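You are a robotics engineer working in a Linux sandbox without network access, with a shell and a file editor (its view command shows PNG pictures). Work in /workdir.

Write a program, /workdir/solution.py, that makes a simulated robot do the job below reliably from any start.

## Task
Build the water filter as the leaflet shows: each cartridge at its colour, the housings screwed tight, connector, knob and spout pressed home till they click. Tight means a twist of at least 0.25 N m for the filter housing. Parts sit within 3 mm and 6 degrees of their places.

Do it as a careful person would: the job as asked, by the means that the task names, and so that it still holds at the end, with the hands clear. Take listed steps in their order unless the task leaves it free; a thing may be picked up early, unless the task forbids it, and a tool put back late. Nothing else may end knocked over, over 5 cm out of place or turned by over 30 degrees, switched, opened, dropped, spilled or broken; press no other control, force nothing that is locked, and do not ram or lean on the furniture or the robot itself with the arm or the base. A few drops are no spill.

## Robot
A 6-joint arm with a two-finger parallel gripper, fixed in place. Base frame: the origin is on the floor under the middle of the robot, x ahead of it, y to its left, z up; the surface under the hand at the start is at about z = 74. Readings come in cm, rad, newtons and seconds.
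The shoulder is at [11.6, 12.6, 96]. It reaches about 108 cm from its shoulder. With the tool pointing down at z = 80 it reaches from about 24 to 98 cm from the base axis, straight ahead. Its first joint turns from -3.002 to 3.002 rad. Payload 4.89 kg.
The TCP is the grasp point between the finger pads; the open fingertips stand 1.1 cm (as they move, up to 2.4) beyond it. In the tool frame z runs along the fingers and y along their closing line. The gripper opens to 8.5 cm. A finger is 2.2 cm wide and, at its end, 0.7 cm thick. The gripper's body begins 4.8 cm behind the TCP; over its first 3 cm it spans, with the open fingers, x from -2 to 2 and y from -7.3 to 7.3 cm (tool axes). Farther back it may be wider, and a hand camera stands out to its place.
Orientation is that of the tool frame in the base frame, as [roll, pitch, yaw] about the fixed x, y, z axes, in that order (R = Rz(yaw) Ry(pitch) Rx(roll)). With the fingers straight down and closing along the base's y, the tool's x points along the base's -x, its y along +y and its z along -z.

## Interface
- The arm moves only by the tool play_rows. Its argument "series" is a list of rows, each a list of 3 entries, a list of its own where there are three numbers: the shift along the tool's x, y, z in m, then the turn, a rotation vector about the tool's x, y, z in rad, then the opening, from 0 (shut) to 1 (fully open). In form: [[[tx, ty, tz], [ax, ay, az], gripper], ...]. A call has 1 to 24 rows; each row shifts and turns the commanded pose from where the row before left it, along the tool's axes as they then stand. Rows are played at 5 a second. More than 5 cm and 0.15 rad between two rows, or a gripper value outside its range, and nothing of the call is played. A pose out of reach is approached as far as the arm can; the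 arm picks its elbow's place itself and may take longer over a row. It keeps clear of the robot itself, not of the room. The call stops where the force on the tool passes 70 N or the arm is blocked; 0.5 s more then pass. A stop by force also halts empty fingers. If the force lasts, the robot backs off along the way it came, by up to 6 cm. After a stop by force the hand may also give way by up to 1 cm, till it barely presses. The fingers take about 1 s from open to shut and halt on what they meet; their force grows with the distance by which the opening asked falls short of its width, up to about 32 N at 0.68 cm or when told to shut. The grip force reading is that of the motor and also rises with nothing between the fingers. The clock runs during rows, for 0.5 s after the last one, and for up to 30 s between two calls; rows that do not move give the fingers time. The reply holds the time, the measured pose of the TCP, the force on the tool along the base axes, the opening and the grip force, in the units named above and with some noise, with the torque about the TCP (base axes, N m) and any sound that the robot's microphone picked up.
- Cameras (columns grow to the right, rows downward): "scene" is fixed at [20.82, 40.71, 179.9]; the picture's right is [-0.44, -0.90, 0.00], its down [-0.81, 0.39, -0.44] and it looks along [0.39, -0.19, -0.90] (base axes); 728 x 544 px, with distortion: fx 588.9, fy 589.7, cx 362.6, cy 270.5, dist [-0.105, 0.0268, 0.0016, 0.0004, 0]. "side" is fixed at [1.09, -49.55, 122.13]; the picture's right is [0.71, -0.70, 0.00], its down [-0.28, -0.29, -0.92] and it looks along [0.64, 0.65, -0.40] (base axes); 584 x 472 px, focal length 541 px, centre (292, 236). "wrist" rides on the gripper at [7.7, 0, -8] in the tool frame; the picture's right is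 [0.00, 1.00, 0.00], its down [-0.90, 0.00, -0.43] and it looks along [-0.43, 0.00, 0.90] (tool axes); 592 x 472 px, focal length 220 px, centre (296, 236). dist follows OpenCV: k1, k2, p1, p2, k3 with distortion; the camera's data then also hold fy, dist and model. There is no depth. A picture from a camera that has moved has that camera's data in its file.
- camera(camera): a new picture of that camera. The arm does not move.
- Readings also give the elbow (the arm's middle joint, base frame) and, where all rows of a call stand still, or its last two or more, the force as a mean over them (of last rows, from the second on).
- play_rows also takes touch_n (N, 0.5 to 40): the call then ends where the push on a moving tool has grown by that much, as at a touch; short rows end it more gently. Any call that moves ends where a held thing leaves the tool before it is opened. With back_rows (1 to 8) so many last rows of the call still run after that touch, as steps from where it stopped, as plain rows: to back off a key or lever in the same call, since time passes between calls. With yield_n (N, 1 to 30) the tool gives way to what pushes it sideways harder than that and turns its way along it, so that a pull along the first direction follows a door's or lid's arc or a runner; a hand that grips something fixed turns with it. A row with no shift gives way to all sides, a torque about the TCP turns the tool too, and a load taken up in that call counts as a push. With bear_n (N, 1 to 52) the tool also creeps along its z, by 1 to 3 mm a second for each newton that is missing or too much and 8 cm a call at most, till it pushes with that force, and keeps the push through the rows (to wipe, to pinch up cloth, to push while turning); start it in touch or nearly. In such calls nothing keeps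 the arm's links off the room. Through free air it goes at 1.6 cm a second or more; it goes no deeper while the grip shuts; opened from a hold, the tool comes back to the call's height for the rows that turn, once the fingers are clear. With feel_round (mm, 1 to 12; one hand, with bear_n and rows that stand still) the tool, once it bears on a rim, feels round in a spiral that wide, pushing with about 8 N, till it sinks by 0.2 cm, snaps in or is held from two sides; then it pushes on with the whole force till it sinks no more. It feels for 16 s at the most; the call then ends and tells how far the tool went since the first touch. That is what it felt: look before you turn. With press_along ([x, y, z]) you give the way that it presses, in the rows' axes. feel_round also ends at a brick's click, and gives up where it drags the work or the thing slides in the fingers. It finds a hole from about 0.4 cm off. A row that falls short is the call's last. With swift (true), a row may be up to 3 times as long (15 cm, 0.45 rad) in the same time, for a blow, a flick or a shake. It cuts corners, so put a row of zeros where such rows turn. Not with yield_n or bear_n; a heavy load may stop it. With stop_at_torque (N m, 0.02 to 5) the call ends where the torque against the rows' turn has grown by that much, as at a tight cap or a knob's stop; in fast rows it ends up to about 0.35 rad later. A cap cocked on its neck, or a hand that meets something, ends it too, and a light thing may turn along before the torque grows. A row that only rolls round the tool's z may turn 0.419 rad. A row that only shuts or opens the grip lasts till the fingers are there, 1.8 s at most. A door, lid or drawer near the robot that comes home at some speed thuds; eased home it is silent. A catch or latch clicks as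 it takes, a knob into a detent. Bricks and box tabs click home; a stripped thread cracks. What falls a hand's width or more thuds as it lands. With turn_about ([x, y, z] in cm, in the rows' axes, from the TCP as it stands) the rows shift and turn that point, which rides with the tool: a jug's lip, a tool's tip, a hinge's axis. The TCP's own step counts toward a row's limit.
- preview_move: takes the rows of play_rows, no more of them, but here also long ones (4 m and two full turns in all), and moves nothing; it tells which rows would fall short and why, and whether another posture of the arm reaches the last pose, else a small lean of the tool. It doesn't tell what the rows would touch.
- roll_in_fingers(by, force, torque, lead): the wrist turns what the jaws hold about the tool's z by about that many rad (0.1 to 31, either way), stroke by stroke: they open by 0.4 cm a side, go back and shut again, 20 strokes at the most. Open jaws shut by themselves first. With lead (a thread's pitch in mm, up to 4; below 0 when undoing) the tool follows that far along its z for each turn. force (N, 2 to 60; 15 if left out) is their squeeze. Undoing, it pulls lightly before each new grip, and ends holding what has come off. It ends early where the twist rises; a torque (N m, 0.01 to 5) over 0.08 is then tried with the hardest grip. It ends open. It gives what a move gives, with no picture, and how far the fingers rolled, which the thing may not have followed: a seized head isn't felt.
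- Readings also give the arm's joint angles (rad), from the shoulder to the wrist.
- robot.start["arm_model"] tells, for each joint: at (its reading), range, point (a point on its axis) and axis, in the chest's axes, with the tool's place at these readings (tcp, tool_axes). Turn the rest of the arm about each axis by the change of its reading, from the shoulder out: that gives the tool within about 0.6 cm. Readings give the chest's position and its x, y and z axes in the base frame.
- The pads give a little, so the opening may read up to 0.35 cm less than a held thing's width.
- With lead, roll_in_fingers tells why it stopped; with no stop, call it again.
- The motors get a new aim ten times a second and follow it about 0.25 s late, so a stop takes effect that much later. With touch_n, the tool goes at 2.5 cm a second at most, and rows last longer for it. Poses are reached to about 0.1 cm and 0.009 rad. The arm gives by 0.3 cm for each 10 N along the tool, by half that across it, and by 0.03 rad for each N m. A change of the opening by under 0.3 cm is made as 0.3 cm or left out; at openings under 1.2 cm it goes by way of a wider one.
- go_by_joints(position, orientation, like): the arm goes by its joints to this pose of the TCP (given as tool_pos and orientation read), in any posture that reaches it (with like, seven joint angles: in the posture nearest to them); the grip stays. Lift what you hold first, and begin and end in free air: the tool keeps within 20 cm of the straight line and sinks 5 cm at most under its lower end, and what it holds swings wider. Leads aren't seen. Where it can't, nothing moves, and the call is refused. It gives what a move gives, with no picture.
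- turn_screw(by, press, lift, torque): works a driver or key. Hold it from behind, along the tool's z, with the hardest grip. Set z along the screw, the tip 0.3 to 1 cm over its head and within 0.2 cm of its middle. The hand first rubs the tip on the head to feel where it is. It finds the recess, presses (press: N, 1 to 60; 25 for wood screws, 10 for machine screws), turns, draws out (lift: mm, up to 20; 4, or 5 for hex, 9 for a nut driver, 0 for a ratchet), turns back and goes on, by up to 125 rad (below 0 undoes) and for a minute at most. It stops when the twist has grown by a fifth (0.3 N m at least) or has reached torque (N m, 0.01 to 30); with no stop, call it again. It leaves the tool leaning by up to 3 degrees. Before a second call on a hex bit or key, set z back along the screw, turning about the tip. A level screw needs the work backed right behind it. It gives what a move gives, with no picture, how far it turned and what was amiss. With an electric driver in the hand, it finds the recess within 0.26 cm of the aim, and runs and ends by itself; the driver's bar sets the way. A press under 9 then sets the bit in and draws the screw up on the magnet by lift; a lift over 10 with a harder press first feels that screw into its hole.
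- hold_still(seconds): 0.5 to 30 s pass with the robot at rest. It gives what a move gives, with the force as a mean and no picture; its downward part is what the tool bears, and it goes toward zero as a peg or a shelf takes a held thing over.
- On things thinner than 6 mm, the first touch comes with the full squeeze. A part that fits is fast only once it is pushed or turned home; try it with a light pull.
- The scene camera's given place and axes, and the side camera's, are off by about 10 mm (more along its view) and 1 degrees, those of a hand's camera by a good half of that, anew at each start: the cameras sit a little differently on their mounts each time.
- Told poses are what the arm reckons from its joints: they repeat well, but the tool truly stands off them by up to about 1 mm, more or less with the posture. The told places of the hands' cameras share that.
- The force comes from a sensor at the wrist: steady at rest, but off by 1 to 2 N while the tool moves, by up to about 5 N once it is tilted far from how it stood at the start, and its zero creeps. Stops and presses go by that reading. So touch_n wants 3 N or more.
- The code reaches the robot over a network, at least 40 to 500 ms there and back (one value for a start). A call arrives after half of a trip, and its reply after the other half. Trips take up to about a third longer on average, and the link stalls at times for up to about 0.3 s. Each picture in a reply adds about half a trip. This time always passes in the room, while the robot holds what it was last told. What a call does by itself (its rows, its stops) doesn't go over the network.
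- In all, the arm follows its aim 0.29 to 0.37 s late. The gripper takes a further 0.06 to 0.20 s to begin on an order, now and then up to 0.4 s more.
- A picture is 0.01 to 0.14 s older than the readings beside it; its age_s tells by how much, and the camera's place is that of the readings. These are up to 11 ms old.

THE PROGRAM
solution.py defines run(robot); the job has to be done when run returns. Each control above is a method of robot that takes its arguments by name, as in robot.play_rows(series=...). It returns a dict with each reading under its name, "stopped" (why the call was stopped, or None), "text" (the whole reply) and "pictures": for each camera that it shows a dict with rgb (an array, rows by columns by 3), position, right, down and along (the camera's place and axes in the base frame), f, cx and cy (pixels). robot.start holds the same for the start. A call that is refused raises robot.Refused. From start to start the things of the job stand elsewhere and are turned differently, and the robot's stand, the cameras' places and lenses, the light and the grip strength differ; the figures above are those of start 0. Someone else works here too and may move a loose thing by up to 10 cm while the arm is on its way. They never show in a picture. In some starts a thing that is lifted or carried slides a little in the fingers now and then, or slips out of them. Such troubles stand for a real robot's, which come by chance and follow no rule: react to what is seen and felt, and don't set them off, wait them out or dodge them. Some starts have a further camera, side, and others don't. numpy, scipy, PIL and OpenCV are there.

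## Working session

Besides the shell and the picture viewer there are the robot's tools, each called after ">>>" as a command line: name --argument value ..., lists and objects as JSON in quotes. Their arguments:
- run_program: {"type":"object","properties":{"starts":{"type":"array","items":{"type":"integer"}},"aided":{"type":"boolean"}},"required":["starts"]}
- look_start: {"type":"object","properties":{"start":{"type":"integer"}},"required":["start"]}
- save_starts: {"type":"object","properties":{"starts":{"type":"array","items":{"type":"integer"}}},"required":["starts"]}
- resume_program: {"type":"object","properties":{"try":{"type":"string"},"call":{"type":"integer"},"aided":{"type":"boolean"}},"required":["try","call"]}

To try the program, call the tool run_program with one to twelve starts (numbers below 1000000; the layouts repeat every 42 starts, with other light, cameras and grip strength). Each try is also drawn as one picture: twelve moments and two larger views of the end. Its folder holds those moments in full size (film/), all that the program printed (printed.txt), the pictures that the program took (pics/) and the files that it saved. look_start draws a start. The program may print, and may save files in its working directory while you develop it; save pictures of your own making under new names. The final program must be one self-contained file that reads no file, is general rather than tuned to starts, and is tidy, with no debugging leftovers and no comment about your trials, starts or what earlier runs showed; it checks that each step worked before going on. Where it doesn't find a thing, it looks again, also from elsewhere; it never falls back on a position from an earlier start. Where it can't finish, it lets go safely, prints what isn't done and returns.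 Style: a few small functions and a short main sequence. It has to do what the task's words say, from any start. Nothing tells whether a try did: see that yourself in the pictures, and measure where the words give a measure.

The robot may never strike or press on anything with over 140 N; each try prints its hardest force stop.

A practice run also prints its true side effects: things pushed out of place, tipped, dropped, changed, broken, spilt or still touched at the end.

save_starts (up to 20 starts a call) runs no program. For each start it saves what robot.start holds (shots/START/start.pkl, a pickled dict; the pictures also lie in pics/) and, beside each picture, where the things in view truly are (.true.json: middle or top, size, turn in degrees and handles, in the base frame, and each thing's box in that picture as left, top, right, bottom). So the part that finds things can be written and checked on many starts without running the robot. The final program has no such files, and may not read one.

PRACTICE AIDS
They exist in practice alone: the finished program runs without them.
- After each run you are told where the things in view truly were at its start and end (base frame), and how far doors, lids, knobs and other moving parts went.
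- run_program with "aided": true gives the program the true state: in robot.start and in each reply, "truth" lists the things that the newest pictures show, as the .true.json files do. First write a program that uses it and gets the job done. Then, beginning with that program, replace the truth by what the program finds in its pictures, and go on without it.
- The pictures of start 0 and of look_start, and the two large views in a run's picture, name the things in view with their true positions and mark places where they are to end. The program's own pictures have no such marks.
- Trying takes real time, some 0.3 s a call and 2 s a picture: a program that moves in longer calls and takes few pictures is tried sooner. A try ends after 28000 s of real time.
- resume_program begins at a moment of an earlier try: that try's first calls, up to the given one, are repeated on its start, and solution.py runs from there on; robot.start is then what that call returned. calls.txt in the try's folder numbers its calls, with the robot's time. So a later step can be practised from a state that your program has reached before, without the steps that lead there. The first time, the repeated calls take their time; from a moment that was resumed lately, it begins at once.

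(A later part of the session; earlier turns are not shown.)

```bash
cd /workdir; cat > tab2.py <<'E'
import json,pickle,sys,glob
ab={'carbon cartridge':'C','mineral cartridge':'M','sediment cartridge':'S','end cap':'cap','filter base':'BASE','filter housing':'H','filter spout':'spout','hose connector':'con','housing seal':'seal','spout collar':'col'}
for s in map(int,sys.argv[1:]):
    d=pickle.load(open(f'shots/{s}/start.pkl','rb'))
    things={}
    for c in ['scene','wrist','side']:
        try: t=json.load(open(f'shots/{s}/pics/000_{c}.true.json'))
        except: continue
        for x in t['things']:
            things[(x['name'],tuple(x['centre']))]=x
    out=[];seal=0
    for k in sorted(things):
        x=things[k]; n=ab.get(x['name'],x['name'])
        if n=='seal':
            seal+=1
            if seal>1 and x['tilt']==0 and x['centre'][2]==75.9: continue
        c=x['centre']
        out.append(f"{n}({c[0]:.0f},{c[1]:.0f},{c[2]:.1f}"+(f" y{x['yaw']:.0f}" if x['tilt']>5 or n in('BASE','spout') else '')+(f" t{x['tilt']}" if x['tilt'] and n!='spout' else '')+')')
    print(s,'side' in d['pictures'],' '.join(out))
E
python3 tab2.py $(seq 8 44) 84 85 1000 1001 5000
```

```text
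8 True C(77,46,79.2) cap(66,52,75.6) cap(67,73,74.6) cap(74,58,75.6) BASE(65,20,76.6 y-93) H(74,-14,79.9) H(74,-7,79.9) H(83,-18,76.7 y68 t91) spout(61,-22,82.9 y-90) con(50,-12,74.9 y-78 t90) seal(58,44,75.9) M(65,65,78.2) S(73,52,79.2) col(48,11,74.6)
9 True C(83,49,78.2) cap(40,40,74.6) cap(52,22,74.6) cap(69,54,75.6) BASE(67,20,76.6 y-97) H(74,-14,79.9) H(80,-7,77.3 y0 t83) H(82,-22,77.2 y-14 t85) spout(61,-22,82.9 y-90) con(60,-1,74.9 y102 t90) seal(60,47,75.9) M(68,68,78.2) S(80,58,79.2) col(45,-22,74.6)
10 True C(68,48,79.2) cap(61,56,75.6) cap(70,37,74.6) cap(83,67,74.6) BASE(59,24,76.6 y-90) H(67,-0,77.7 y-7 t91) H(69,-17,79.9) H(72,-9,77.7 y0 t92) spout(56,-18,82.9 y-90) con(47,-0,74.9 y-81 t90) seal(53,50,75.9) M(65,69,78.2) S(70,60,79.2) col(49,-9,75.4 y-144 t35)
11 True C(73,37,79.2) cap(66,46,75.6) cap(79,56,75.2 y76 t17) cap(84,47,74.6) BASE(66,13,76.6 y-84) H(73,-12,77.7 y178 t91) H(74,-20,79.9) H(79,-27,77.5 y0 t82) spout(61,-28,82.9 y-90) con(51,-16,74.9 y102 t90) seal(58,40,75.9) M(64,60,78.2) S(74,46,79.2) col(53,0,74.6)
12 True C(63,39,79.2) cap(49,5,74.6) cap(61,46,75.6) cap(71,66,74.6) BASE(60,14,76.6 y-91) H(69,-27,79.9) H(69,-20,79.9) H(69,-12,79.9) spout(56,-28,82.9 y-90) con(53,-8,75.9 y-117 t90) seal(53,40,75.9) M(61,60,78.2) S(67,47,79.2) col(36,-8,74.6)
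13 True C(66,51,79.2) cap(33,47,74.6) cap(61,56,75.6) cap(68,44,75.1 y11 t15) BASE(59,24,76.6 y-89) H(66,-14,77.7 y4 t91) H(68,-4,77.7 y-84 t91) H(78,-8,76.7 y110 t91) spout(56,-18,82.9 y-90) con(49,-3,75.9 y115 t90) seal(53,50,75.9) M(71,74,75.8 y-2 t90) S(68,60,79.2) col(48,25,74.6)
14 True C(72,46,79.2) cap(36,52,74.6) cap(44,35,74.6) cap(61,52,75.6) BASE(58,19,76.6 y-94) H(67,-7,77.7 y-5 t91) H(69,-14,79.9) H(79,-19,76.7 y81 t91) spout(56,-22,82.9 y-90) con(49,-5,75.9 y91 t90) seal(53,44,75.9) M(78,55,78.2) S(69,53,79.2) col(46,1,74.6)
15 True C(68,39,79.2) cap(40,44,74.6) cap(56,62,74.6) cap(66,46,75.6) BASE(63,13,76.6 y-78) H(74,-27,79.9) H(74,-20,79.9) H(74,-12,79.9) spout(61,-28,82.9 y-90) con(51,-13,74.9 y-31 t90) seal(58,40,75.9) M(82,64,75.8 y152 t90) S(78,41,79.2) col(88,-18,74.6)
16 True C(63,46,79.2) cap(60,68,74.6) cap(61,52,75.6) cap(68,20,74.6) BASE(56,20,76.6 y-96) H(69,-14,79.9) H(69,-7,79.9) H(77,-24,77.3 y0 t98) spout(56,-22,82.9 y-90) con(56,-2,75.1 y74 t69) seal(53,44,75.9) M(75,58,78.2) S(78,48,75.8 y92 t90) col(78,-12,74.6)
17 True C(71,36,79.2) cap(61,42,75.6) cap(68,9,74.6) cap(82,47,74.6) BASE(57,10,76.6 y-92) H(69,-24,79.9) H(72,-32,77.7 y-71 t91) H(78,-23,76.7 y-89 t91) spout(56,-32,82.9 y-90) con(56,-16,75.9 y52 t90) seal(53,34,75.9) M(61,50,79.2) S(79,39,75.9 y83 t90) col(54,-27,75.6)
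18 True C(90,44,75.8 y-93 t90) cap(53,49,74.6) cap(60,12,74.6) cap(71,52,75.6) BASE(71,18,76.6 y-85) H(79,-22,79.9) H(90,-10,76.8 y-7 t91) H(92,-21,76.8 y-39 t91) spout(66,-22,82.9 y-90) con(62,-10,75.9 y32 t90) seal(63,44,75.9) M(78,62,79.2) S(88,51,78.2) col(55,5,74.6)
19 True C(76,39,79.2) cap(48,52,74.6) cap(62,66,74.6) cap(66,46,75.6) BASE(62,15,76.6 y-94) H(71,-22,77.7 y-40 t91) H(74,-12,79.9) H(83,-28,76.7 y-157 t91) spout(61,-28,82.9 y-90) con(47,-16,74.9 y-154 t90) seal(58,40,75.9) M(77,61,78.2) S(84,48,75.9 y-90 t90) col(72,-1,74.6)
20 True C(77,50,78.2) cap(48,69,74.6) cap(49,28,74.6) cap(61,52,75.6) BASE(60,20,76.6 y-88) H(66,-17,77.7 y-157 t91) H(76,-22,76.7 y78 t91) H(78,-9,76.7 y-164 t91) spout(56,-22,82.9 y-90) con(53,-10,75.9 y-175 t90) seal(53,44,75.9) M(72,69,75.8 y173 t90) S(77,56,78.2) col(49,18,74.6)
21 True C(67,55,79.2) cap(45,37,74.6) cap(60,62,75.6) cap(78,60,74.6) BASE(59,29,76.6 y-88) H(69,-4,79.9) H(77,-12,76.7 y-64 t91) H(78,0,76.7 y101 t91) spout(56,-12,82.9 y-90) con(52,6,75.9 y-71 t90) seal(52,69,75.9) M(77,73,78.2) S(68,63,79.2) col(32,3,74.6)
22 True C(76,35,78.2) cap(42,32,74.6) cap(47,58,74.6) cap(61,42,75.6) BASE(60,10,76.6 y-99) H(69,-17,79.9) H(78,-22,76.7 y27 t91) H(79,-34,76.7 y142 t91) spout(56,-32,82.9 y-90) con(46,-18,74.9 y160 t90) seal(53,34,75.9) M(66,58,78.2) S(70,45,79.2) col(78,-16,74.6)
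23 True C(83,9,78.2) cap(54,7,74.6) cap(76,26,75.6) cap(79,47,74.6) BASE(73,-6,76.6 y-89) H(84,-47,79.9) H(84,-40,79.9) H(84,-32,79.9) spout(71,-48,82.9 y-90) con(63,-28,74.9 y177 t90) seal(68,20,75.9) M(78,33,79.2) S(91,25,78.2) col(62,-14,74.6)
24 True C(73,-7,78.2) cap(45,-14,74.6) cap(65,9,75.6) cap(92,5,74.6) BASE(62,-26,76.6 y-86) H(74,-60,79.9) H(74,-52,79.9) H(83,-64,76.7 y-67 t91) spout(61,-68,82.9 y-90) con(55,-51,75.9 y-3 t90) seal(55,14,75.9) M(77,18,78.2) S(72,14,79.2) col(48,-35,74.6)
25 True C(72,46,79.2) cap(49,68,74.6) cap(57,69,74.6) cap(61,52,75.6) BASE(60,20,76.6 y-93) H(69,-7,79.9) H(70,-14,77.7 y159 t91) H(81,-24,76.8 y-56 t91) spout(56,-22,82.9 y-90) con(48,-5,75.1 y-116 t111) seal(53,44,75.9) M(80,68,75.9 y-87 t90) S(72,53,79.2) col(45,10,74.6)
26 True C(65,43,79.2) cap(50,68,74.6) cap(61,52,75.6) cap(84,45,74.6) BASE(60,20,76.6 y-88) H(69,-14,79.9) H(69,-7,79.9) H(77,-17,76.7 y-63 t91) spout(56,-22,82.9 y-90) con(45,-8,74.9 y19 t90) seal(53,44,75.9) M(73,65,78.2) S(72,51,79.2) col(43,-0,74.6)
27 True C(74,10,79.2) cap(66,16,75.6) cap(67,8,75.6) cap(90,11,74.6) BASE(61,-17,76.6 y-84) H(72,-39,77.7 y90 t92) H(74,-57,79.9) H(74,-50,79.9) spout(61,-58,82.9 y-90) con(50,-42,74.9 y126 t90) seal(58,10,75.9) M(72,32,78.2) S(82,18,78.2) col(87,-42,74.6)
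28 True C(29,81,79.2) cap(9,86,75.2 y144 t17) cap(19,79,75.6) cap(22,57,74.6) BASE(41,55,76.6 y-40) H(73,48,76.7 y133 t91) H(73,38,79.9) H(79,33,79.9) spout(70,24,82.9 y-45) con(54,35,75.9 y-108 t90) seal(8,77,75.9) M(29,95,78.2) S(34,89,78.2) col(46,31,74.6)
29 True C(77,46,79.2) cap(50,22,74.6) cap(63,68,74.6) cap(66,52,75.6) BASE(65,20,76.6 y-82) H(74,-22,79.9) H(74,-14,79.9) H(84,-10,76.7 y162 t91) spout(61,-22,82.9 y-90) con(56,-10,75.9 y-114 t90) seal(58,44,75.9) M(82,60,78.2) S(85,53,75.8 y-7 t90) col(87,-21,74.6)
30 True C(85,41,75.8 y-92 t90) cap(39,36,74.6) cap(47,63,74.6) cap(66,46,75.6) BASE(62,14,76.6 y-99) H(74,-20,79.9) H(74,-12,79.9) H(83,-26,76.8 y64 t91) spout(61,-28,82.9 y-90) con(54,-5,74.9 y58 t90) seal(58,40,75.9) M(83,52,75.8 y90 t90) S(73,43,79.2) col(50,-12,74.6)
31 True C(69,40,79.2) cap(61,46,75.6) cap(68,52,75.6) cap(83,47,74.6) BASE(59,14,76.6 y-97) H(69,-27,79.9) H(69,-20,79.9) H(69,-12,79.9) spout(56,-28,82.9 y-90) con(44,-8,74.9 y-39 t90) seal(53,40,75.9) M(74,62,78.2) S(72,46,79.2) col(80,-19,74.6)
32 True C(88,46,78.2) cap(54,60,74.6) cap(58,17,74.6) cap(71,52,75.6) BASE(69,18,76.6 y-88) H(77,-15,77.7 y-25 t91) H(79,-22,79.9) H(79,-7,79.9) spout(66,-22,82.9 y-90) con(54,-9,74.9 y65 t90) seal(63,44,75.9) M(86,59,78.2) S(82,49,79.2) col(52,-22,74.6)
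33 True C(68,36,79.2) cap(42,34,74.6) cap(61,42,75.6) cap(71,46,75.6) BASE(58,8,76.6 y-90) H(67,-14,77.7 y90 t92) H(69,-32,79.9) H(78,-30,76.7 y80 t91) spout(56,-32,82.9 y-90) con(55,-13,75.9 y42 t90) seal(53,34,75.9) M(77,54,78.2) S(79,46,78.2) col(38,-13,74.6)
34 True C(66,25,75.9 y-1 t90) cap(61,42,75.6) cap(62,53,75.2 y38 t18) cap(72,61,74.6) BASE(59,10,76.6 y-92) H(66,-30,77.7 y-167 t91) H(67,-20,77.7 y61 t91) H(77,-25,77.3 y0 t98) spout(56,-32,82.9 y-90) con(52,-18,75.9 y-137 t90) seal(53,34,75.9) M(77,53,78.2) S(72,43,79.2) col(46,2,74.6)
35 True C(80,20,78.2) cap(48,23,74.6) cap(66,26,75.6) cap(90,27,74.6) BASE(66,-5,76.6 y-101) H(72,-36,77.7 y-151 t91) H(82,-46,76.7 y83 t91) H(83,-35,76.7 y-162 t91) spout(61,-48,82.9 y-90) con(57,-24,74.9 y-70 t90) seal(58,20,75.9) M(68,45,75.8 y-2 t90) S(80,26,78.2) col(73,-48,75.6)
36 True C(33,77,79.2) cap(21,51,74.6) cap(22,75,75.6) cap(26,88,75.6) BASE(43,48,76.6 y-49) H(68,37,79.9) H(76,29,77.7 y-28 t91) H(81,37,76.7 y-127 t91) spout(70,17,82.9 y-45) con(60,24,75.9 y-86 t90) seal(11,74,75.9) M(10,85,78.2) S(28,80,79.2) col(42,32,74.6)
37 True C(78,32,79.2) cap(71,42,75.6) cap(76,57,74.6) cap(89,44,74.6) BASE(68,10,76.6 y-85) H(77,-17,77.7 y-11 t91) H(79,-24,79.9) H(87,-29,77.2 y6 t85) spout(66,-32,82.9 y-90) con(56,-19,74.9 y-20 t90) seal(63,34,75.9) M(85,56,78.2) S(79,42,79.2) col(48,-31,74.6)
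38 True C(73,2,75.8 y-4 t90) cap(46,27,74.6) cap(66,18,75.6) cap(93,16,74.6) BASE(61,-17,76.6 y-100) H(74,-57,79.9) H(74,-50,79.9) H(80,-42,77.4 y0 t100) spout(61,-58,82.9 y-90) con(54,-40,75.9 y27 t90) seal(58,11,75.9) M(72,31,78.2) S(85,23,75.8 y99 t90) col(75,-24,74.6)
39 True C(74,44,78.2) cap(50,61,74.6) cap(54,45,74.6) cap(66,62,75.6) BASE(64,31,76.6 y-89) H(72,4,77.7 y-15 t91) H(74,-4,79.9) H(81,-12,76.7 y-102 t91) spout(61,-12,82.9 y-90) con(58,6,75.9 y-168 t90) seal(58,54,75.9) M(72,64,79.2) S(81,60,78.2) col(54,-5,75.6)
40 True C(83,20,78.2) cap(47,5,74.6) cap(57,46,74.6) cap(68,27,75.6) BASE(62,-4,76.6 y-92) H(71,-30,77.7 y90 t92) H(72,-43,77.7 y149 t91) H(84,-38,76.7 y179 t91) spout(61,-48,82.9 y-90) con(56,-29,75.9 y-123 t90) seal(60,34,75.9) M(74,42,78.2) S(86,26,75.8 y-86 t90) col(85,-47,74.6)
41 True C(88,46,78.2) cap(54,65,74.6) cap(71,52,75.6) cap(78,27,74.6) BASE(69,19,76.6 y-90) H(76,-15,77.7 y101 t91) H(79,-22,79.9) H(79,-7,79.9) spout(66,-22,82.9 y-90) con(55,-9,74.9 y-15 t90) seal(63,44,75.9) M(83,65,78.2) S(80,48,79.2) col(78,5,74.6)
42 True C(68,34,75.8 y93 t90) cap(61,44,75.6) cap(61,52,75.6) cap(70,55,75.6) BASE(57,20,76.6 y-83) H(69,-22,79.9) H(69,-14,79.9) H(69,-7,79.9) spout(56,-22,82.9 y-90) con(45,-4,74.9 y-83 t90) seal(53,44,75.9) M(62,67,75.9 y-176 t90) S(76,48,78.2) col(47,-13,74.6)
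43 True C(71,40,75.8 y-6 t90) cap(40,37,74.6) cap(52,24,74.6) cap(66,58,75.6) BASE(64,25,76.6 y-89) H(74,-2,79.9) H(74,-12,77.7 y89 t91) H(86,-20,76.7 y72 t91) spout(61,-18,82.9 y-90) con(53,-5,74.9 y171 t90) seal(58,51,75.9) M(77,64,79.2) S(74,58,79.2) col(62,2,75.4 y100 t32)
44 True C(69,30,75.9 y179 t90) cap(34,36,74.6) cap(61,46,75.6) cap(66,65,74.6) BASE(60,13,76.6 y-91) H(67,-11,77.7 y-13 t91) H(69,-27,79.9) H(69,-20,79.9) spout(56,-28,82.9 y-90) con(43,-7,74.9 y178 t90) seal(53,40,75.9) M(67,46,79.2) S(77,43,78.2) col(48,-14,75.2 y-14 t23)
84 True C(68,34,75.8 y93 t90) cap(61,44,75.6) cap(61,52,75.6) cap(70,55,75.6) BASE(57,20,76.6 y-83) H(69,-22,79.9) H(69,-14,79.9) H(69,-7,79.9) spout(56,-22,82.9 y-90) con(45,-4,74.9 y-83 t90) seal(53,44,75.9) M(62,67,75.9 y-176 t90) S(76,48,78.2) col(47,-13,74.6)
85 True C(71,40,75.8 y-6 t90) cap(40,37,74.6) cap(52,24,74.6) cap(66,58,75.6) BASE(64,25,76.6 y-89) H(74,-2,79.9) H(74,-12,77.7 y89 t91) H(86,-20,76.7 y72 t91) spout(61,-18,82.9 y-90) con(53,-5,74.9 y171 t90) seal(58,51,75.9) M(77,64,79.2) S(74,58,79.2) col(62,2,75.4 y100 t32)
1000 True C(66,25,75.9 y-1 t90) cap(61,42,75.6) cap(62,53,75.2 y38 t18) cap(72,61,74.6) BASE(59,9,76.6 y-93) H(66,-30,77.7 y-167 t91) H(67,-20,77.7 y61 t91) H(77,-25,77.3 y0 t98) spout(56,-32,82.9 y-90) con(52,-18,75.9 y-137 t90) seal(53,34,75.9) M(77,53,78.2) S(72,43,79.2) col(46,2,74.6)
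1001 True C(80,20,78.2) cap(48,23,74.6) cap(66,26,75.6) cap(90,27,74.6) BASE(66,-5,76.6 y-101) H(72,-36,77.7 y-151 t91) H(82,-46,76.7 y83 t91) H(83,-35,76.7 y-162 t91) spout(61,-48,82.9 y-90) con(57,-24,74.9 y-70 t90) seal(58,20,75.9) M(68,45,75.8 y-2 t90) S(80,26,78.2) col(73,-48,75.6)
5000 True C(69,30,75.9 y179 t90) cap(34,36,74.6) cap(61,46,75.6) cap(66,65,74.6) BASE(60,13,76.6 y-91) H(67,-11,77.7 y-13 t91) H(69,-27,79.9) H(69,-20,79.9) spout(56,-28,82.9 y-90) con(43,-7,74.9 y178 t90) seal(53,40,75.9) M(67,46,79.2) S(77,43,78.2) col(48,-14,75.2 y-14 t23)
```

```bash
cd /workdir; cat > util.py <<'E'
import pickle,json,numpy as np,cv2
def load(s): return pickle.load(open(f'/workdir/shots/{s}/start.pkl','rb'))
def truth(s):
    things={}
    for c in ['scene','wrist','side']:
        try: t=json.load(open(f'/workdir/shots/{s}/pics/000_{c}.true.json'))
        except: continue
        for x in t['things']: things[(x['name'],tuple(x['centre']))]=x
    return list(things.values())
def Kof(p): return np.array([[p['f'],0,p['cx']],[0,p.get('fy',p['f']),p['cy']],[0,0,1.]])
def Rof(p): return np.array([p['right'],p['down'],p['along']],float)
def ray(p,uv):
    uv=np.array(uv,float).reshape(-1,1,2)
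    n=cv2.undistortPoints(uv,Kof(p),np.array(p.get('dist',np.zeros(5)),float)).reshape(-1,2)
    d=np.c_[n,np.ones(len(n))]@Rof(p)
    return d/np.linalg.norm(d,axis=1,keepdims=True)
def onz(p,uv,z):
    d=ray(p,uv); o=np.array(p['position'])
    return o+d*((z-o[2])/d[:,2:3])
def proj(p,P):
    P=np.array(P,float).reshape(-1,3)
    c=(P-np.array(p['position']))@Rof(p).T
    uv,_=cv2.projectPoints(c,np.zeros(3),np.zeros(3),Kof(p),np.array(p.get('dist',np.zeros(5)),float))
    return uv.reshape(-1,2)
def pic(path):
    p=json.load(open(path.replace('.png','.json'))); p['rgb']=cv2.imread(path)[:,:,::-1].copy(); return p
def tri(ps,uvs):
    A=np.zeros((3,3));b=np.zeros(3)
    for p,uv in zip(ps,uvs):
        d=ray(p,uv)[0]; M=np.eye(3)-np.outer(d,d); A+=M; b+=M@np.array(p['position'])
    return np.linalg.solve(A,b)
E
python3 -c "
from util import *
d=load(0); P=d['pictures']
print(onz(P['scene'],[(250,278),(438,203)],74))
print(tri([P['scene'],P['side']],[(194,141),(288,106)]))
print(tri([P['scene'],P['side']],[(415,62),(453,137)]))
print(onz(P['scene'],[(10,241),(555,36),(85,544)],74))
for s in range(42):
    d=load(s); print(s,d['tool_pos'],[ (c,p['rgb'].shape[:2],round(p['f']),np.round(p['position']).tolist()) for c,p in d['pictures'].items()])
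"
```

```text
[[75.38629097 39.14790136 74.        ]
 [74.36279449 -3.14142204 74.        ]]
[ 88.74314372  39.6519792  100.2863849 ]
[ 88.42871754  -2.44536565 100.37395556]
[[106.28342254  82.73667595  74.        ]
 [105.6327283  -55.47388133  74.        ]
 [ 41.49248414  82.88608152  74.        ]]
0 [55.61, -7.32, 109.66] [('scene', (544, 728), 589, [21.0, 41.0, 180.0]), ('wrist', (472, 592), 220, [48.0, -7.0, 118.0]), ('side', (472, 584), 541, [1.0, -50.0, 122.0])]
1 [35.99, 27.94, 108.2] [('scene', (544, 728), 497, [28.0, 44.0, 191.0]), ('wrist', (472, 592), 220, [28.0, 28.0, 116.0]), ('side', (472, 584), 627, [-25.0, -85.0, 138.0])]
2 [49.89, 22.0, 103.09] [('scene', (544, 728), 655, [81.0, 39.0, 221.0]), ('wrist', (472, 592), 220, [42.0, 22.0, 111.0]), ('side', (472, 584), 634, [14.0, -71.0, 125.0])]
3 [28.93, 55.5, 101.03] [('scene', (544, 728), 451, [23.0, 51.0, 189.0]), ('wrist', (472, 592), 220, [21.0, 56.0, 109.0]), ('side', (472, 584), 648, [-24.0, -86.0, 133.0])]
4 [44.97, 33.47, 101.32] [('scene', (544, 728), 460, [58.0, 35.0, 188.0]), ('wrist', (472, 592), 220, [37.0, 33.0, 109.0]), ('side', (472, 584), 449, [3.0, -44.0, 125.0])]
5 [37.75, 23.41, 102.17] [('scene', (544, 728), 553, [30.0, 6.0, 183.0]), ('wrist', (472, 592), 220, [30.0, 23.0, 110.0]), ('side', (472, 584), 457, [-6.0, -40.0, 130.0])]
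6 [56.24, -25.76, 108.8] [('scene', (544, 728), 524, [18.0, 20.0, 187.0]), ('wrist', (472, 592), 220, [48.0, -26.0, 117.0]), ('side', (472, 584), 562, [-0.0, -60.0, 133.0])]
7 [64.18, 5.01, 100.56] [('scene', (544, 728), 613, [70.0, 15.0, 224.0]), ('wrist', (472, 592), 220, [57.0, 5.0, 109.0]), ('side', (472, 584), 524, [18.0, -64.0, 128.0])]
8 [55.4, 8.33, 102.76] [('scene', (544, 728), 490, [53.0, 17.0, 192.0]), ('wrist', (472, 592), 220, [48.0, 8.0, 111.0]), ('side', (472, 584), 648, [-28.0, -117.0, 134.0])]
9 [54.98, -10.94, 108.67] [('scene', (544, 728), 556, [27.0, 28.0, 195.0]), ('wrist', (472, 592), 220, [47.0, -11.0, 117.0]), ('side', (472, 584), 549, [6.0, -64.0, 133.0])]
10 [29.97, 34.23, 103.32] [('scene', (544, 728), 482, [47.0, 11.0, 186.0]), ('wrist', (472, 592), 220, [22.0, 34.0, 111.0]), ('side', (472, 584), 627, [21.0, -58.0, 120.0])]
11 [53.05, 13.8, 111.3] [('scene', (544, 728), 421, [67.0, -13.0, 184.0]), ('wrist', (472, 592), 220, [45.0, 14.0, 119.0]), ('side', (472, 584), 548, [5.0, -55.0, 120.0])]
12 [61.29, 2.18, 110.15] [('scene', (544, 728), 523, [59.0, 47.0, 223.0]), ('wrist', (472, 592), 220, [54.0, 2.0, 118.0]), ('side', (472, 584), 553, [-5.0, -56.0, 125.0])]
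13 [55.95, -3.77, 106.61] [('scene', (544, 728), 374, [39.0, 39.0, 194.0]), ('wrist', (472, 592), 220, [48.0, -4.0, 115.0]), ('side', (472, 584), 606, [11.0, -64.0, 114.0])]
14 [48.68, -20.55, 103.49] [('scene', (544, 728), 403, [26.0, 46.0, 187.0]), ('wrist', (472, 592), 220, [41.0, -20.0, 112.0]), ('side', (472, 584), 594, [9.0, -67.0, 131.0])]
15 [47.25, 42.64, 102.38] [('scene', (544, 728), 551, [59.0, 54.0, 223.0]), ('wrist', (472, 592), 220, [39.0, 43.0, 110.0]), ('side', (472, 584), 494, [27.0, -69.0, 133.0])]
16 [27.65, 56.08, 102.52] [('scene', (544, 728), 522, [36.0, 17.0, 192.0]), ('wrist', (472, 592), 220, [20.0, 56.0, 111.0]), ('side', (472, 584), 648, [-4.0, -91.0, 140.0])]
17 [42.95, 18.51, 106.19] [('scene', (544, 728), 592, [24.0, 15.0, 180.0]), ('wrist', (472, 592), 220, [35.0, 19.0, 114.0]), ('side', (472, 584), 648, [-17.0, -87.0, 139.0])]
18 [50.21, 17.12, 109.34] [('scene', (544, 728), 542, [50.0, 2.0, 192.0]), ('wrist', (472, 592), 220, [42.0, 17.0, 117.0]), ('side', (472, 584), 624, [-5.0, -97.0, 122.0])]
19 [43.61, 45.0, 102.75] [('scene', (544, 728), 484, [51.0, -23.0, 190.0]), ('wrist', (472, 592), 220, [36.0, 45.0, 111.0]), ('side', (472, 584), 607, [-25.0, -86.0, 139.0])]
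20 [49.04, 39.91, 102.29] [('scene', (544, 728), 655, [6.0, 33.0, 221.0]), ('wrist', (472, 592), 220, [41.0, 40.0, 110.0]), ('side', (472, 584), 648, [2.0, -101.0, 118.0])]
21 [32.61, 51.31, 106.5] [('scene', (544, 728), 528, [68.0, 26.0, 192.0]), ('wrist', (472, 592), 220, [25.0, 51.0, 115.0]), ('side', (472, 584), 510, [-12.0, -46.0, 117.0])]
22 [56.38, -13.41, 103.29] [('scene', (544, 728), 472, [22.0, 29.0, 192.0]), ('wrist', (472, 592), 220, [49.0, -14.0, 111.0]), ('side', (472, 584), 445, [-16.0, -62.0, 131.0])]
23 [47.31, -16.91, 103.98] [('scene', (544, 728), 518, [36.0, 18.0, 188.0]), ('wrist', (472, 592), 220, [40.0, -17.0, 112.0]), ('side', (472, 584), 488, [22.0, -86.0, 125.0])]
24 [56.16, -13.63, 111.3] [('scene', (544, 728), 621, [71.0, -48.0, 224.0]), ('wrist', (472, 592), 220, [49.0, -14.0, 119.0]), ('side', (472, 584), 471, [-7.0, -97.0, 113.0])]
25 [43.99, -10.82, 104.06] [('scene', (544, 728), 552, [43.0, 28.0, 196.0]), ('wrist', (472, 592), 220, [36.0, -11.0, 112.0]), ('side', (472, 584), 478, [21.0, -76.0, 109.0])]
26 [41.81, -18.69, 110.01] [('scene', (544, 728), 523, [39.0, 30.0, 189.0]), ('wrist', (472, 592), 220, [34.0, -19.0, 118.0]), ('side', (472, 584), 648, [-8.0, -90.0, 122.0])]
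27 [39.16, -51.15, 101.67] [('scene', (544, 728), 567, [32.0, -12.0, 180.0]), ('wrist', (472, 592), 220, [31.0, -51.0, 110.0]), ('side', (472, 584), 548, [22.0, -94.0, 109.0])]
28 [38.34, 24.83, 108.1] [('scene', (544, 728), 546, [17.0, 36.0, 185.0]), ('wrist', (472, 592), 220, [30.0, 25.0, 116.0]), ('side', (472, 584), 552, [78.0, -26.0, 129.0])]
29 [56.03, -1.31, 106.67] [('scene', (544, 728), 412, [68.0, -8.0, 189.0]), ('wrist', (472, 592), 220, [48.0, -1.0, 115.0]), ('side', (472, 584), 508, [-4.0, -50.0, 131.0])]
30 [56.5, -30.19, 110.99] [('scene', (544, 728), 514, [20.0, -7.0, 190.0]), ('wrist', (472, 592), 220, [49.0, -30.0, 119.0]), ('side', (472, 584), 595, [19.0, -80.0, 116.0])]
31 [42.68, -13.27, 110.09] [('scene', (544, 728), 572, [40.0, 28.0, 183.0]), ('wrist', (472, 592), 220, [35.0, -13.0, 118.0]), ('side', (472, 584), 566, [16.0, -57.0, 129.0])]
32 [42.2, 22.37, 109.05] [('scene', (544, 728), 655, [18.0, 19.0, 216.0]), ('wrist', (472, 592), 220, [35.0, 22.0, 117.0]), ('side', (472, 584), 648, [8.0, -89.0, 142.0])]
33 [41.44, 45.58, 102.75] [('scene', (544, 728), 655, [24.0, -13.0, 188.0]), ('wrist', (472, 592), 220, [34.0, 46.0, 111.0]), ('side', (472, 584), 646, [-31.0, -89.0, 138.0])]
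34 [47.68, -27.65, 109.17] [('scene', (544, 728), 490, [41.0, 17.0, 187.0]), ('wrist', (472, 592), 220, [40.0, -28.0, 117.0]), ('side', (472, 584), 565, [19.0, -71.0, 115.0])]
35 [48.85, -30.64, 109.6] [('scene', (544, 728), 485, [31.0, 22.0, 189.0]), ('wrist', (472, 592), 220, [41.0, -31.0, 118.0]), ('side', (472, 584), 595, [14.0, -91.0, 113.0])]
36 [46.33, 30.51, 107.4] [('scene', (544, 728), 502, [-5.0, 48.0, 182.0]), ('wrist', (472, 592), 220, [39.0, 31.0, 115.0]), ('side', (472, 584), 648, [35.0, -83.0, 124.0])]
37 [55.8, 5.72, 108.49] [('scene', (544, 728), 637, [25.0, -12.0, 215.0]), ('wrist', (472, 592), 220, [48.0, 6.0, 117.0]), ('side', (472, 584), 536, [30.0, -73.0, 114.0])]
38 [53.89, 15.39, 109.77] [('scene', (544, 728), 575, [35.0, -33.0, 185.0]), ('wrist', (472, 592), 220, [46.0, 15.0, 118.0]), ('side', (472, 584), 428, [-6.0, -84.0, 115.0])]
39 [16.2, 42.77, 104.26] [('scene', (544, 728), 524, [28.0, 40.0, 190.0]), ('wrist', (472, 592), 220, [9.0, 43.0, 112.0]), ('side', (472, 584), 648, [-20.0, -84.0, 131.0])]
40 [44.75, -33.04, 103.22] [('scene', (544, 728), 623, [10.0, 29.0, 221.0]), ('wrist', (472, 592), 220, [37.0, -33.0, 111.0]), ('side', (472, 584), 587, [-7.0, -74.0, 132.0])]
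41 [52.14, 21.92, 101.01] [('scene', (544, 728), 495, [31.0, 7.0, 185.0]), ('wrist', (472, 592), 220, [44.0, 22.0, 109.0]), ('side', (472, 584), 640, [-11.0, -86.0, 123.0])]
```

```bash
mkdir -p /workdir/dev; cd /workdir; cat > dev/lib0.py <<'E'
import numpy as np, cv2, pickle, json
from scipy.spatial.transform import Rotation as Rot
def Rm(o): return Rot.from_euler('xyz',o).as_matrix()
def Rz(a): return Rot.from_rotvec([0,0,a]).as_matrix()
def Ry(a): return Rot.from_rotvec([0,a,0]).as_matrix()
def Rx(a): return Rot.from_rotvec([a,0,0]).as_matrix()
DOWN=np.diag([-1.,1,-1])
CAM=np.array([7.7,0,-8.]); ALONG=np.array([-0.4327,0,0.9015])
class Arm:
    def __init__(s,robot):
        s.r=robot; s.take(robot.start); s.g=min(1,robot.start['opening']/8.5)
    def take(s,rep):
        s.rep=rep; s.p=np.array(rep['tool_pos'],float); s.R=Rm(rep['orientation']); return rep
    def rows(s,p,R,g,step=4.5,turn=0.14,p0=None,R0=None):
        p0=s.p if p0 is None else p0; R0=s.R if R0 is None else R0
        rv=Rot.from_matrix(R0.T@R).as_rotvec(); d=np.array(p)-p0
        n=int(max(1,np.ceil(np.linalg.norm(d)/step),np.ceil(np.linalg.norm(rv)/turn)))
        out=[];Rk=R0
        for i in range(n):
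            out.append([(Rk.T@d/n/100).tolist(),(rv/n).tolist(),float(g)]); Rk=Rk@Rot.from_rotvec(rv/n).as_matrix()
        return out
    def go(s,p,R=None,g=None,step=4.5,turn=0.14,**kw):
        R=s.R if R is None else R
        if g is not None: s.g=g
        rows=s.rows(p,R,s.g,step,turn)
        for i in range(0,len(rows),24):
            rep=s.take(s.r.play_rows(series=rows[i:i+24],**kw))
            if rep['stopped']: break
        return rep
    def grip(s,g,n=1):
        s.g=g
        return s.take(s.r.play_rows(series=[[[0,0,0],[0,0,0],g]]*n))
    def look(s,target,R,dist):
        p=np.array(target)-R@ALONG*dist-R@CAM
        rep=s.go(p,R)
        print('look',np.round(p,2),rep['tool_pos'],rep['stopped'],list(rep.get('pictures',{})))
        return s.r.camera(camera='wrist')
E
cat dev/lib0.py > solution.py; cat >> solution.py <<'E'
def run(robot):
    a=Arm(robot)
    rep=a.go(a.p+[0,0,1])
    print(rep['text']); print({k:v for k,v in rep.items() if k not in('text','pictures')})
    R=Ry(-0.655)@DOWN
    b=np.array([75,0,74.]); u=np.array([13.5,0,26.3])/29.6
    a.go([50,0,105],R)
    for h in (21,13.5,):
        for y in ((2.5,13,23.5,34) if h==21 else (34,23.5,13,2.5)):
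            rep=a.look(b+u*h+[0,y,0],R,15.5)
    print(rep['text'])
    for y in (8,28):
        a.look(b+u*8+[0,y,0],Ry(-0.3)@DOWN,19)
    a.go([50,20,100],DOWN)
    for t in [(59,7,77),(58,15,77),(56.5,24,77),(55,34,77),(53,48,76),(61,48,76)]:
        a.look(t,DOWN,17)
    a.go(a.p+[0,0,15])
    a.go([45,0,100])
    for t in [(45,-4,75),(47,-13,75),(53,-8,76),(60,-10,76)]:
        a.look(t,DOWN,17)
    a.go(a.p+[0,0,15])
E
```

```text
(no output)
```

>>> run_program --starts '[0]' --aided true

```text
start 0: the program ran to its end; ended at 63 s after 46 calls; force stops 0; side effects: none; picture: runs/005_start0/film.png
truly, at the start (base frame, cm): filter base middle [57.0, 20.4, 76.6], turned -83.0 degrees; housing seal middle [53.0, 58.5, 75.9], turned -90.0 degrees; sediment cartridge middle [75.7, 47.6, 78.2], turned -158.0 degrees; end cap middle [70.2, 55.4, 75.6], turned 102.0 degrees; housing seal middle [53.0, 51.5, 75.9], turned -90.0 degrees; carbon cartridge middle [68.2, 34.1, 75.8], turned 93.0 degrees; end cap middle [61.0, 51.5, 75.6], turned -90.0 degrees; housing seal middle [53.0, 44.5, 75.9], turned -90.0 degrees; mineral cartridge middle [62.1, 67.3, 75.9], turned -176.0 degrees; end cap middle [61.0, 44.5, 75.6], turned -90.0 degrees; spout collar middle [46.9, -13.1, 74.6], turned 42.0 degrees; filter housing middle [69.0, -6.7, 79.9], turned -90.0 degrees; filter housing middle [69.0, -14.5, 79.9], turned -90.0 degrees; filter housing middle [69.0, -22.3, 79.9], turned -90.0 degrees; hose connector middle [44.9, -4.1, 74.9], turned -83.0 degrees; filter spout middle [56.3, -22.5, 82.9], turned -90.0 degrees
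truly, at the end (base frame, cm): filter base middle [57.0, 20.4, 76.6], turned -83.0 degrees; housing seal middle [53.0, 58.5, 75.9], turned -90.0 degrees; sediment cartridge middle [75.7, 47.6, 78.2], turned -158.0 degrees; end cap middle [70.2, 55.4, 75.6], turned 102.0 degrees; housing seal middle [53.0, 51.5, 75.9], turned -90.0 degrees; carbon cartridge middle [68.2, 34.1, 75.8], turned 93.0 degrees; end cap middle [61.0, 51.5, 75.6], turned -90.0 degrees; housing seal middle [53.0, 44.5, 75.9], turned -90.0 degrees; mineral cartridge middle [62.1, 67.3, 75.9], turned -176.0 degrees; end cap middle [61.0, 44.5, 75.6], turned -90.0 degrees; spout collar middle [46.9, -13.1, 74.6], turned 42.0 degrees; filter housing middle [69.0, -6.7, 79.9], turned -90.0 degrees; filter housing middle [69.0, -14.5, 79.9], turned -90.0 degrees; filter housing middle [69.0, -22.3, 79.9], turned -90.0 degrees; hose connector middle [44.9, -4.1, 74.9], turned -83.0 degrees; filter spout middle [56.3, -22.5, 82.9], turned -90.0 degrees
93.0, 'tilt': 90, 'foot_top_z': [74.0, 77.7]}, {'name': 'end cap', 'centre': [61.0, 51.5, 75.6], 'size': [4.4, 4.4, 1.2], 'yaw': -90.0, 'tilt': 0, 'foot_top_z': [75.0, 76.2]}, {'name': 'housing seal', 'centre': [53.0, 44.5, 75.9], 'size': [5.5, 5.5, 0.4], 'yaw': -90.0, 'tilt': 0, 'foot_top_z': [75.7, 76.1]}, {'name': 'mineral cartridge', 'centre': [62.1, 67.3, 75.9], 'size': [3.7, 3.7, 8.5], 'yaw': -176.0, 'tilt': 90, 'foot_top_z': [73.4, 78.4]}, {'name': 'end cap', 'centre': [61.0, 44.5, 75.6], 'size': [4.4, 4.4, 1.2], 'yaw': -90.0, 'tilt': 0, 'foot_top_z': [75.0, 76.2]}, {'name': 'spout collar', 'centre': [46.9, -13.1, 74.6], 'size': [3.3, 3.3, 1.2], 'yaw': 42.0, 'tilt': 0, 'foot_top_z': [74.0, 75.2]}, {'name': 'filter housing', 'centre': [69.0, -6.7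, 79.9], 'size': [5.6, 5.6, 9.8], 'yaw': -90.0, 'tilt': 0, 'foot_top_z': [75.0, 84.8]}, {'name': 'filter housing', 'centre': [69.0, -14.5, 79.9], 'size': [5.6, 5.6, 9.8], 'yaw': -90.0, 'tilt': 0, 'foot_top_z': [75.0, 84.8]}, {'name': 'filter housing', 'centre': [69.0, -22.3, 79.9], 'size': [5.6, 5.6, 9.8], 'yaw': -90.0, 'tilt': 0, 'foot_top_z': [75.0, 84.8]}, {'name': 'hose connector', 'centre': [44.9, -4.1, 74.9], 'size': [1.8, 1.8, 3.9], 'yaw': -83.0, 'tilt': 90, 'foot_top_z': [74.0, 75.8]}, {'name': 'filter spout', 'centre': [56.3, -22.5, 82.9], 'size': [1.6, 7.2, 16.1], 'yaw': -90.0, 'tilt': 4, 'foot_top_z': [74.6, 91.1]}]}
look [81.73  2.5  98.  ] [81.73, 2.47, 97.82] None []
look [81.73 13.   98.  ] [81.69, 13.03, 98.02] None []
look [81.73 23.5  98.  ] [81.7, 23.5, 97.99] None []
look [81.73 34.   98.  ] [81.73, 33.94, 98.0] None []
look [78.31 34.   91.34] [78.36, 33.94, 91.32] None []
look [78.31 23.5  91.34] [78.33, 23.6, 91.34] None []
look [78.31 13.   91.34] [78.28, 13.05, 91.36] None []
look [78.31  2.5  91.34] [78.2, 2.46, 91.43] None []
taken
look [75.45  8.   89.67] [75.54, 8.05, 89.71] None []
look [75.45 28.   89.67] [75.5, 28.02, 89.63] None []
look [59.34  7.   84.33] [59.21, 6.92, 84.21] None []
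look [58.34 15.   84.33] [58.26, 15.07, 84.35] None []
look [56.84 24.   84.33] [56.86, 23.85, 84.24] None []
look [55.34 34.   84.33] [55.29, 34.11, 84.34] None []
look [53.34 48.   83.33] [53.4, 47.91, 83.35] None []
look [61.34 48.   83.33] [61.31, 48.06, 83.34] None []
look [45.34 -4.   82.33] [45.4, -4.13, 82.39] None []
look [ 47.34 -13.    82.33] [47.38, -12.97, 82.38] None []
look [53.34 -8.   83.33] [53.35, -7.91, 83.33] None []
look [ 60.34 -10.    83.33] [60.32, -10.07, 83.34] None []
```

```bash
cd /workdir; ls runs/005_start0 runs/005_start0/pics | head -80; cut -c1-600 runs/005_start0/printed.txt | head -20; head -8 runs/005_start0/calls.txt | cut -c1-300
```

```text
runs/005_start0:
calls.txt
film
film.png
pics
printed.txt
solution.py

runs/005_start0/pics:
000_scene.json
000_scene.png
000_side.json
000_side.png
000_wrist.json
000_wrist.png
005_wrist.json
005_wrist.png
007_wrist.json
007_wrist.png
009_wrist.json
009_wrist.png
012_wrist.json
012_wrist.png
014_wrist.json
014_wrist.png
017_wrist.json
017_wrist.png
019_wrist.json
019_wrist.png
021_wrist.json
021_wrist.png
024_wrist.json
024_wrist.png
026_wrist.json
026_wrist.png
030_wrist.json
030_wrist.png
032_wrist.json
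032_wrist.png
035_wrist.json
035_wrist.png
037_wrist.json
037_wrist.png
039_wrist.json
039_wrist.png
042_wrist.json
042_wrist.png
047_wrist.json
047_wrist.png
049_wrist.json
049_wrist.png
052_wrist.json
052_wrist.png
054_wrist.json
054_wrist.png
t: 1.1
tool_pos: [55.61, -7.34, 110.68]
orientation: [-3.141, 0.002, -3.14]
contact_force: [0.0, 0.1, 0.0]
wrist_torque: [0.01, 0.0, 0.0]
opening: 8.52
gripper_force: 0.1
joint angles: [-0.417, -0.017, 0.0, 1.681, 1.665, 1.571, -0.419]
elbow: [5.61, 0.9, 138.5]
joints allow a turn about the tool's z of: [3.491, -2.618]
chest position: [0.02, -0.0, 96.01]
chest axes: [[1.0, 0.0, 0.0], [0.0, 1.0, 0.0], [0.0, 0.0, 1.0]]
{'stopped': None, 't': 1.1, 'tool_pos': [55.61, -7.34, 110.68], 'orientation': [-3.141, 0.002, -3.14], 'contact_force': [0.0, 0.1, 0.0], 'wrist_torque': [0.01, 0.0, 0.0], 'opening': 8.52, 'gripper_force': 0.1, 'joint angles': [-0.417, -0.017, 0.0, 1.681, 1.665, 1.571, -0.419], 'elbow': [5.61, 0.9, 138.5], "joints allow a turn about the tool's z of": [3.491, -2.618], 'chest position': [0.02, -0.0, 96.01], 'chest axes': [[1.0, 0.0, 0.0], [0.0, 1.0, 0.0], [0.0, 0.0, 1.0]], 'truth': [{'name': 'filter base', 'centre': [57.0, 20.4, 76.6], 'size': [37.0, 9.5, 5.2], 'yaw': -83.0, 'tilt': 0, 'foot_top_
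look [81.73  2.5  98.  ] [81.73, 2.47, 97.82] None []
look [81.73 13.   98.  ] [81.69, 13.03, 98.02] None []
look [81.73 23.5  98.  ] [81.7, 23.5, 97.99] None []
look [81.73 34.   98.  ] [81.73, 33.94, 98.0] None []
look [78.31 34.   91.34] [78.36, 33.94, 91.32] None []
look [78.31 23.5  91.34] [78.33, 23.6, 91.34] None []
look [78.31 13.   91.34] [78.28, 13.05, 91.36] None []
1 1.1 s play_rows
2 3.0 s play_rows
3 5.7 s play_rows
4 6.1 s camera
5 8.1 s play_rows
6 8.5 s camera
7 10.3 s play_rows
8 10.7 s camera
```

```bash
cd /workdir; cat > sheet.py <<'E'
import sys,cv2,numpy as np
# usage: sheet.py out cols scale crop(x0,y0,x1,y1|-) files...
out,cols,sc,crop=sys.argv[1],int(sys.argv[2]),float(sys.argv[3]),sys.argv[4]
ims=[]
for f in sys.argv[5:]:
    im=cv2.imread(f)
    if crop!='-':
        x0,y0,x1,y1=map(int,crop.split(',')); im=im[y0:y1,x0:x1]
    im=cv2.resize(im,None,fx=sc,fy=sc,interpolation=cv2.INTER_CUBIC if sc>1 else cv2.INTER_AREA)
    cv2.putText(im,f.split('/')[-1][:-4],(4,14),0,0.5,(0,255,255),1); ims.append(im)
H=max(i.shape[0] for i in ims);W=max(i.shape[1] for i in ims)
ims=[cv2.copyMakeBorder(i,0,H-i.shape[0],0,W-i.shape[1],0) for i in ims]
while len(ims)%cols: ims.append(ims[0]*0)
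cv2.imwrite(out,np.vstack([np.hstack(ims[i:i+cols]) for i in range(0,len(ims),cols)]))
E
python3 - <<'E'
from util import *
b=np.array([75,0,74.]); u=np.array([13.5,0,26.3])/29.6
S=40
Y,H=np.meshgrid(np.arange(41,-4,-1/S),np.arange(31,-1,-1/S))
P=b+H[...,None]*u+Y[...,None]*np.array([0,1,0])
best=np.full(Y.shape,1e9);out=np.zeros(Y.shape+(3,),np.uint8)
for n in ['005','007','009','012','014','017','019','021','024','026']:
    p=pic(f'runs/005_start0/pics/{n}_wrist.png')
    c=(P-p['position'])@Rof(p).T
    U=(c[...,0]/c[...,2]*p['f']+p['cx']).astype('f4');V=(c[...,1]/c[...,2]*p['f']+p['cy']).astype('f4')
    w=cv2.remap(p['rgb'],U,V,cv2.INTER_CUBIC)
    d=np.hypot(U-296,V-220)*c[...,2]**2+1e8*((V>285)&(abs(U-296)>75))
    m=d<best;best[m]=d[m];out[m]=w[m]
cv2.imwrite('pics/leaflet.png',out[:,:,::-1])
E
```

```text
(no output)
```

View /workdir/pics/leaflet.png

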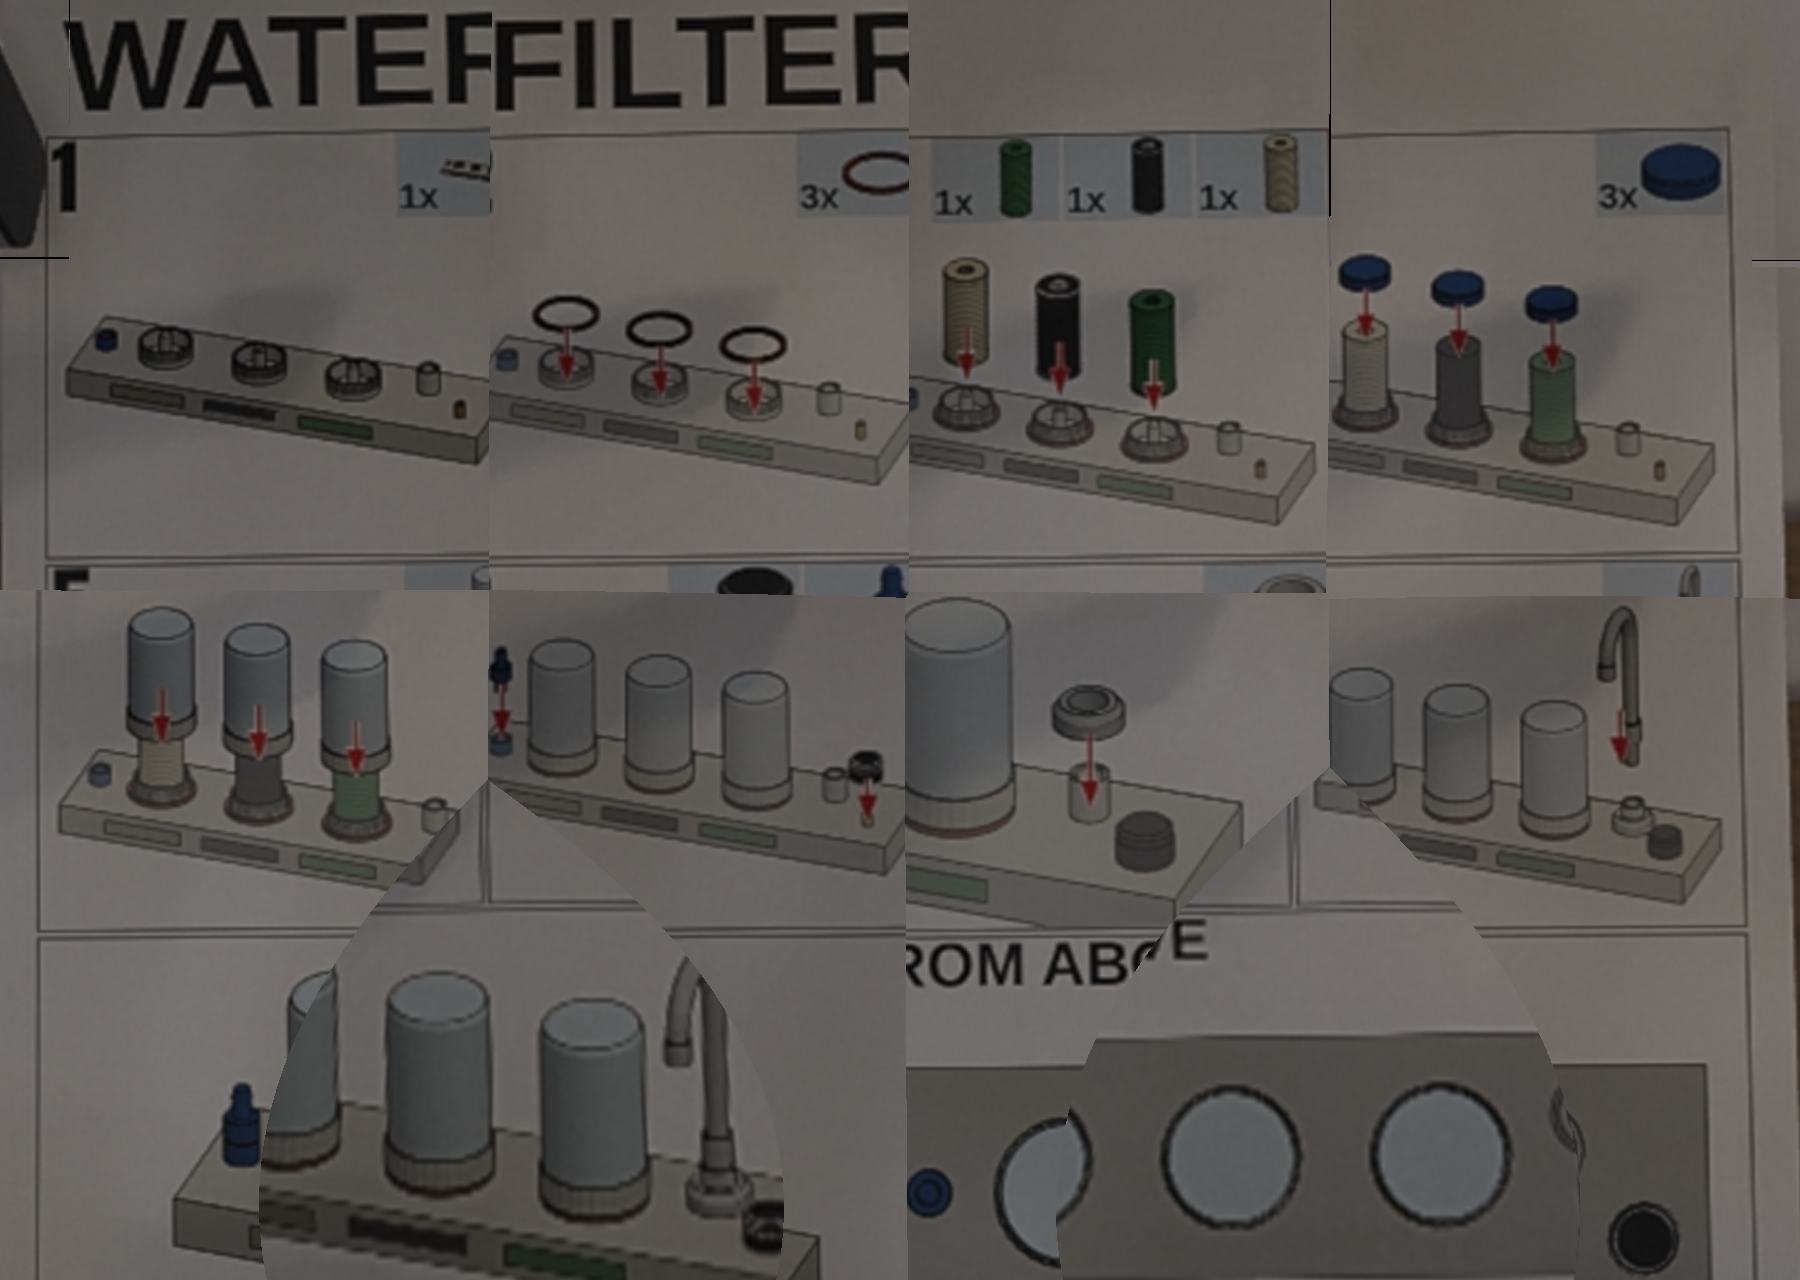

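```bash
cd /workdir; P=runs/005_start0/pics; python3 - <<'E'
import cv2,numpy as np
P='runs/005_start0/pics/'
def g(n,c,s):
    im=cv2.imread(P+n+'_wrist.png')[c[1]:c[3],c[0]:c[2]]
    im=(255*(im/255.*1.6).clip(0,1)**0.8).astype('u1')
    return cv2.resize(im,None,fx=s,fy=s,interpolation=cv2.INTER_CUBIC)
cv2.imwrite('pics/a.png',np.vstack([g('024',(120,150,480,360),4)[::-1,::-1],g('026',(120,150,480,360),4)[::-1,::-1]]))
E
python3 sheet.py pics/b.png 2 1.5 - $P/030_wrist.png $P/035_wrist.png $P/037_wrist.png $P/039_wrist.png
```

```text
(no output)
```

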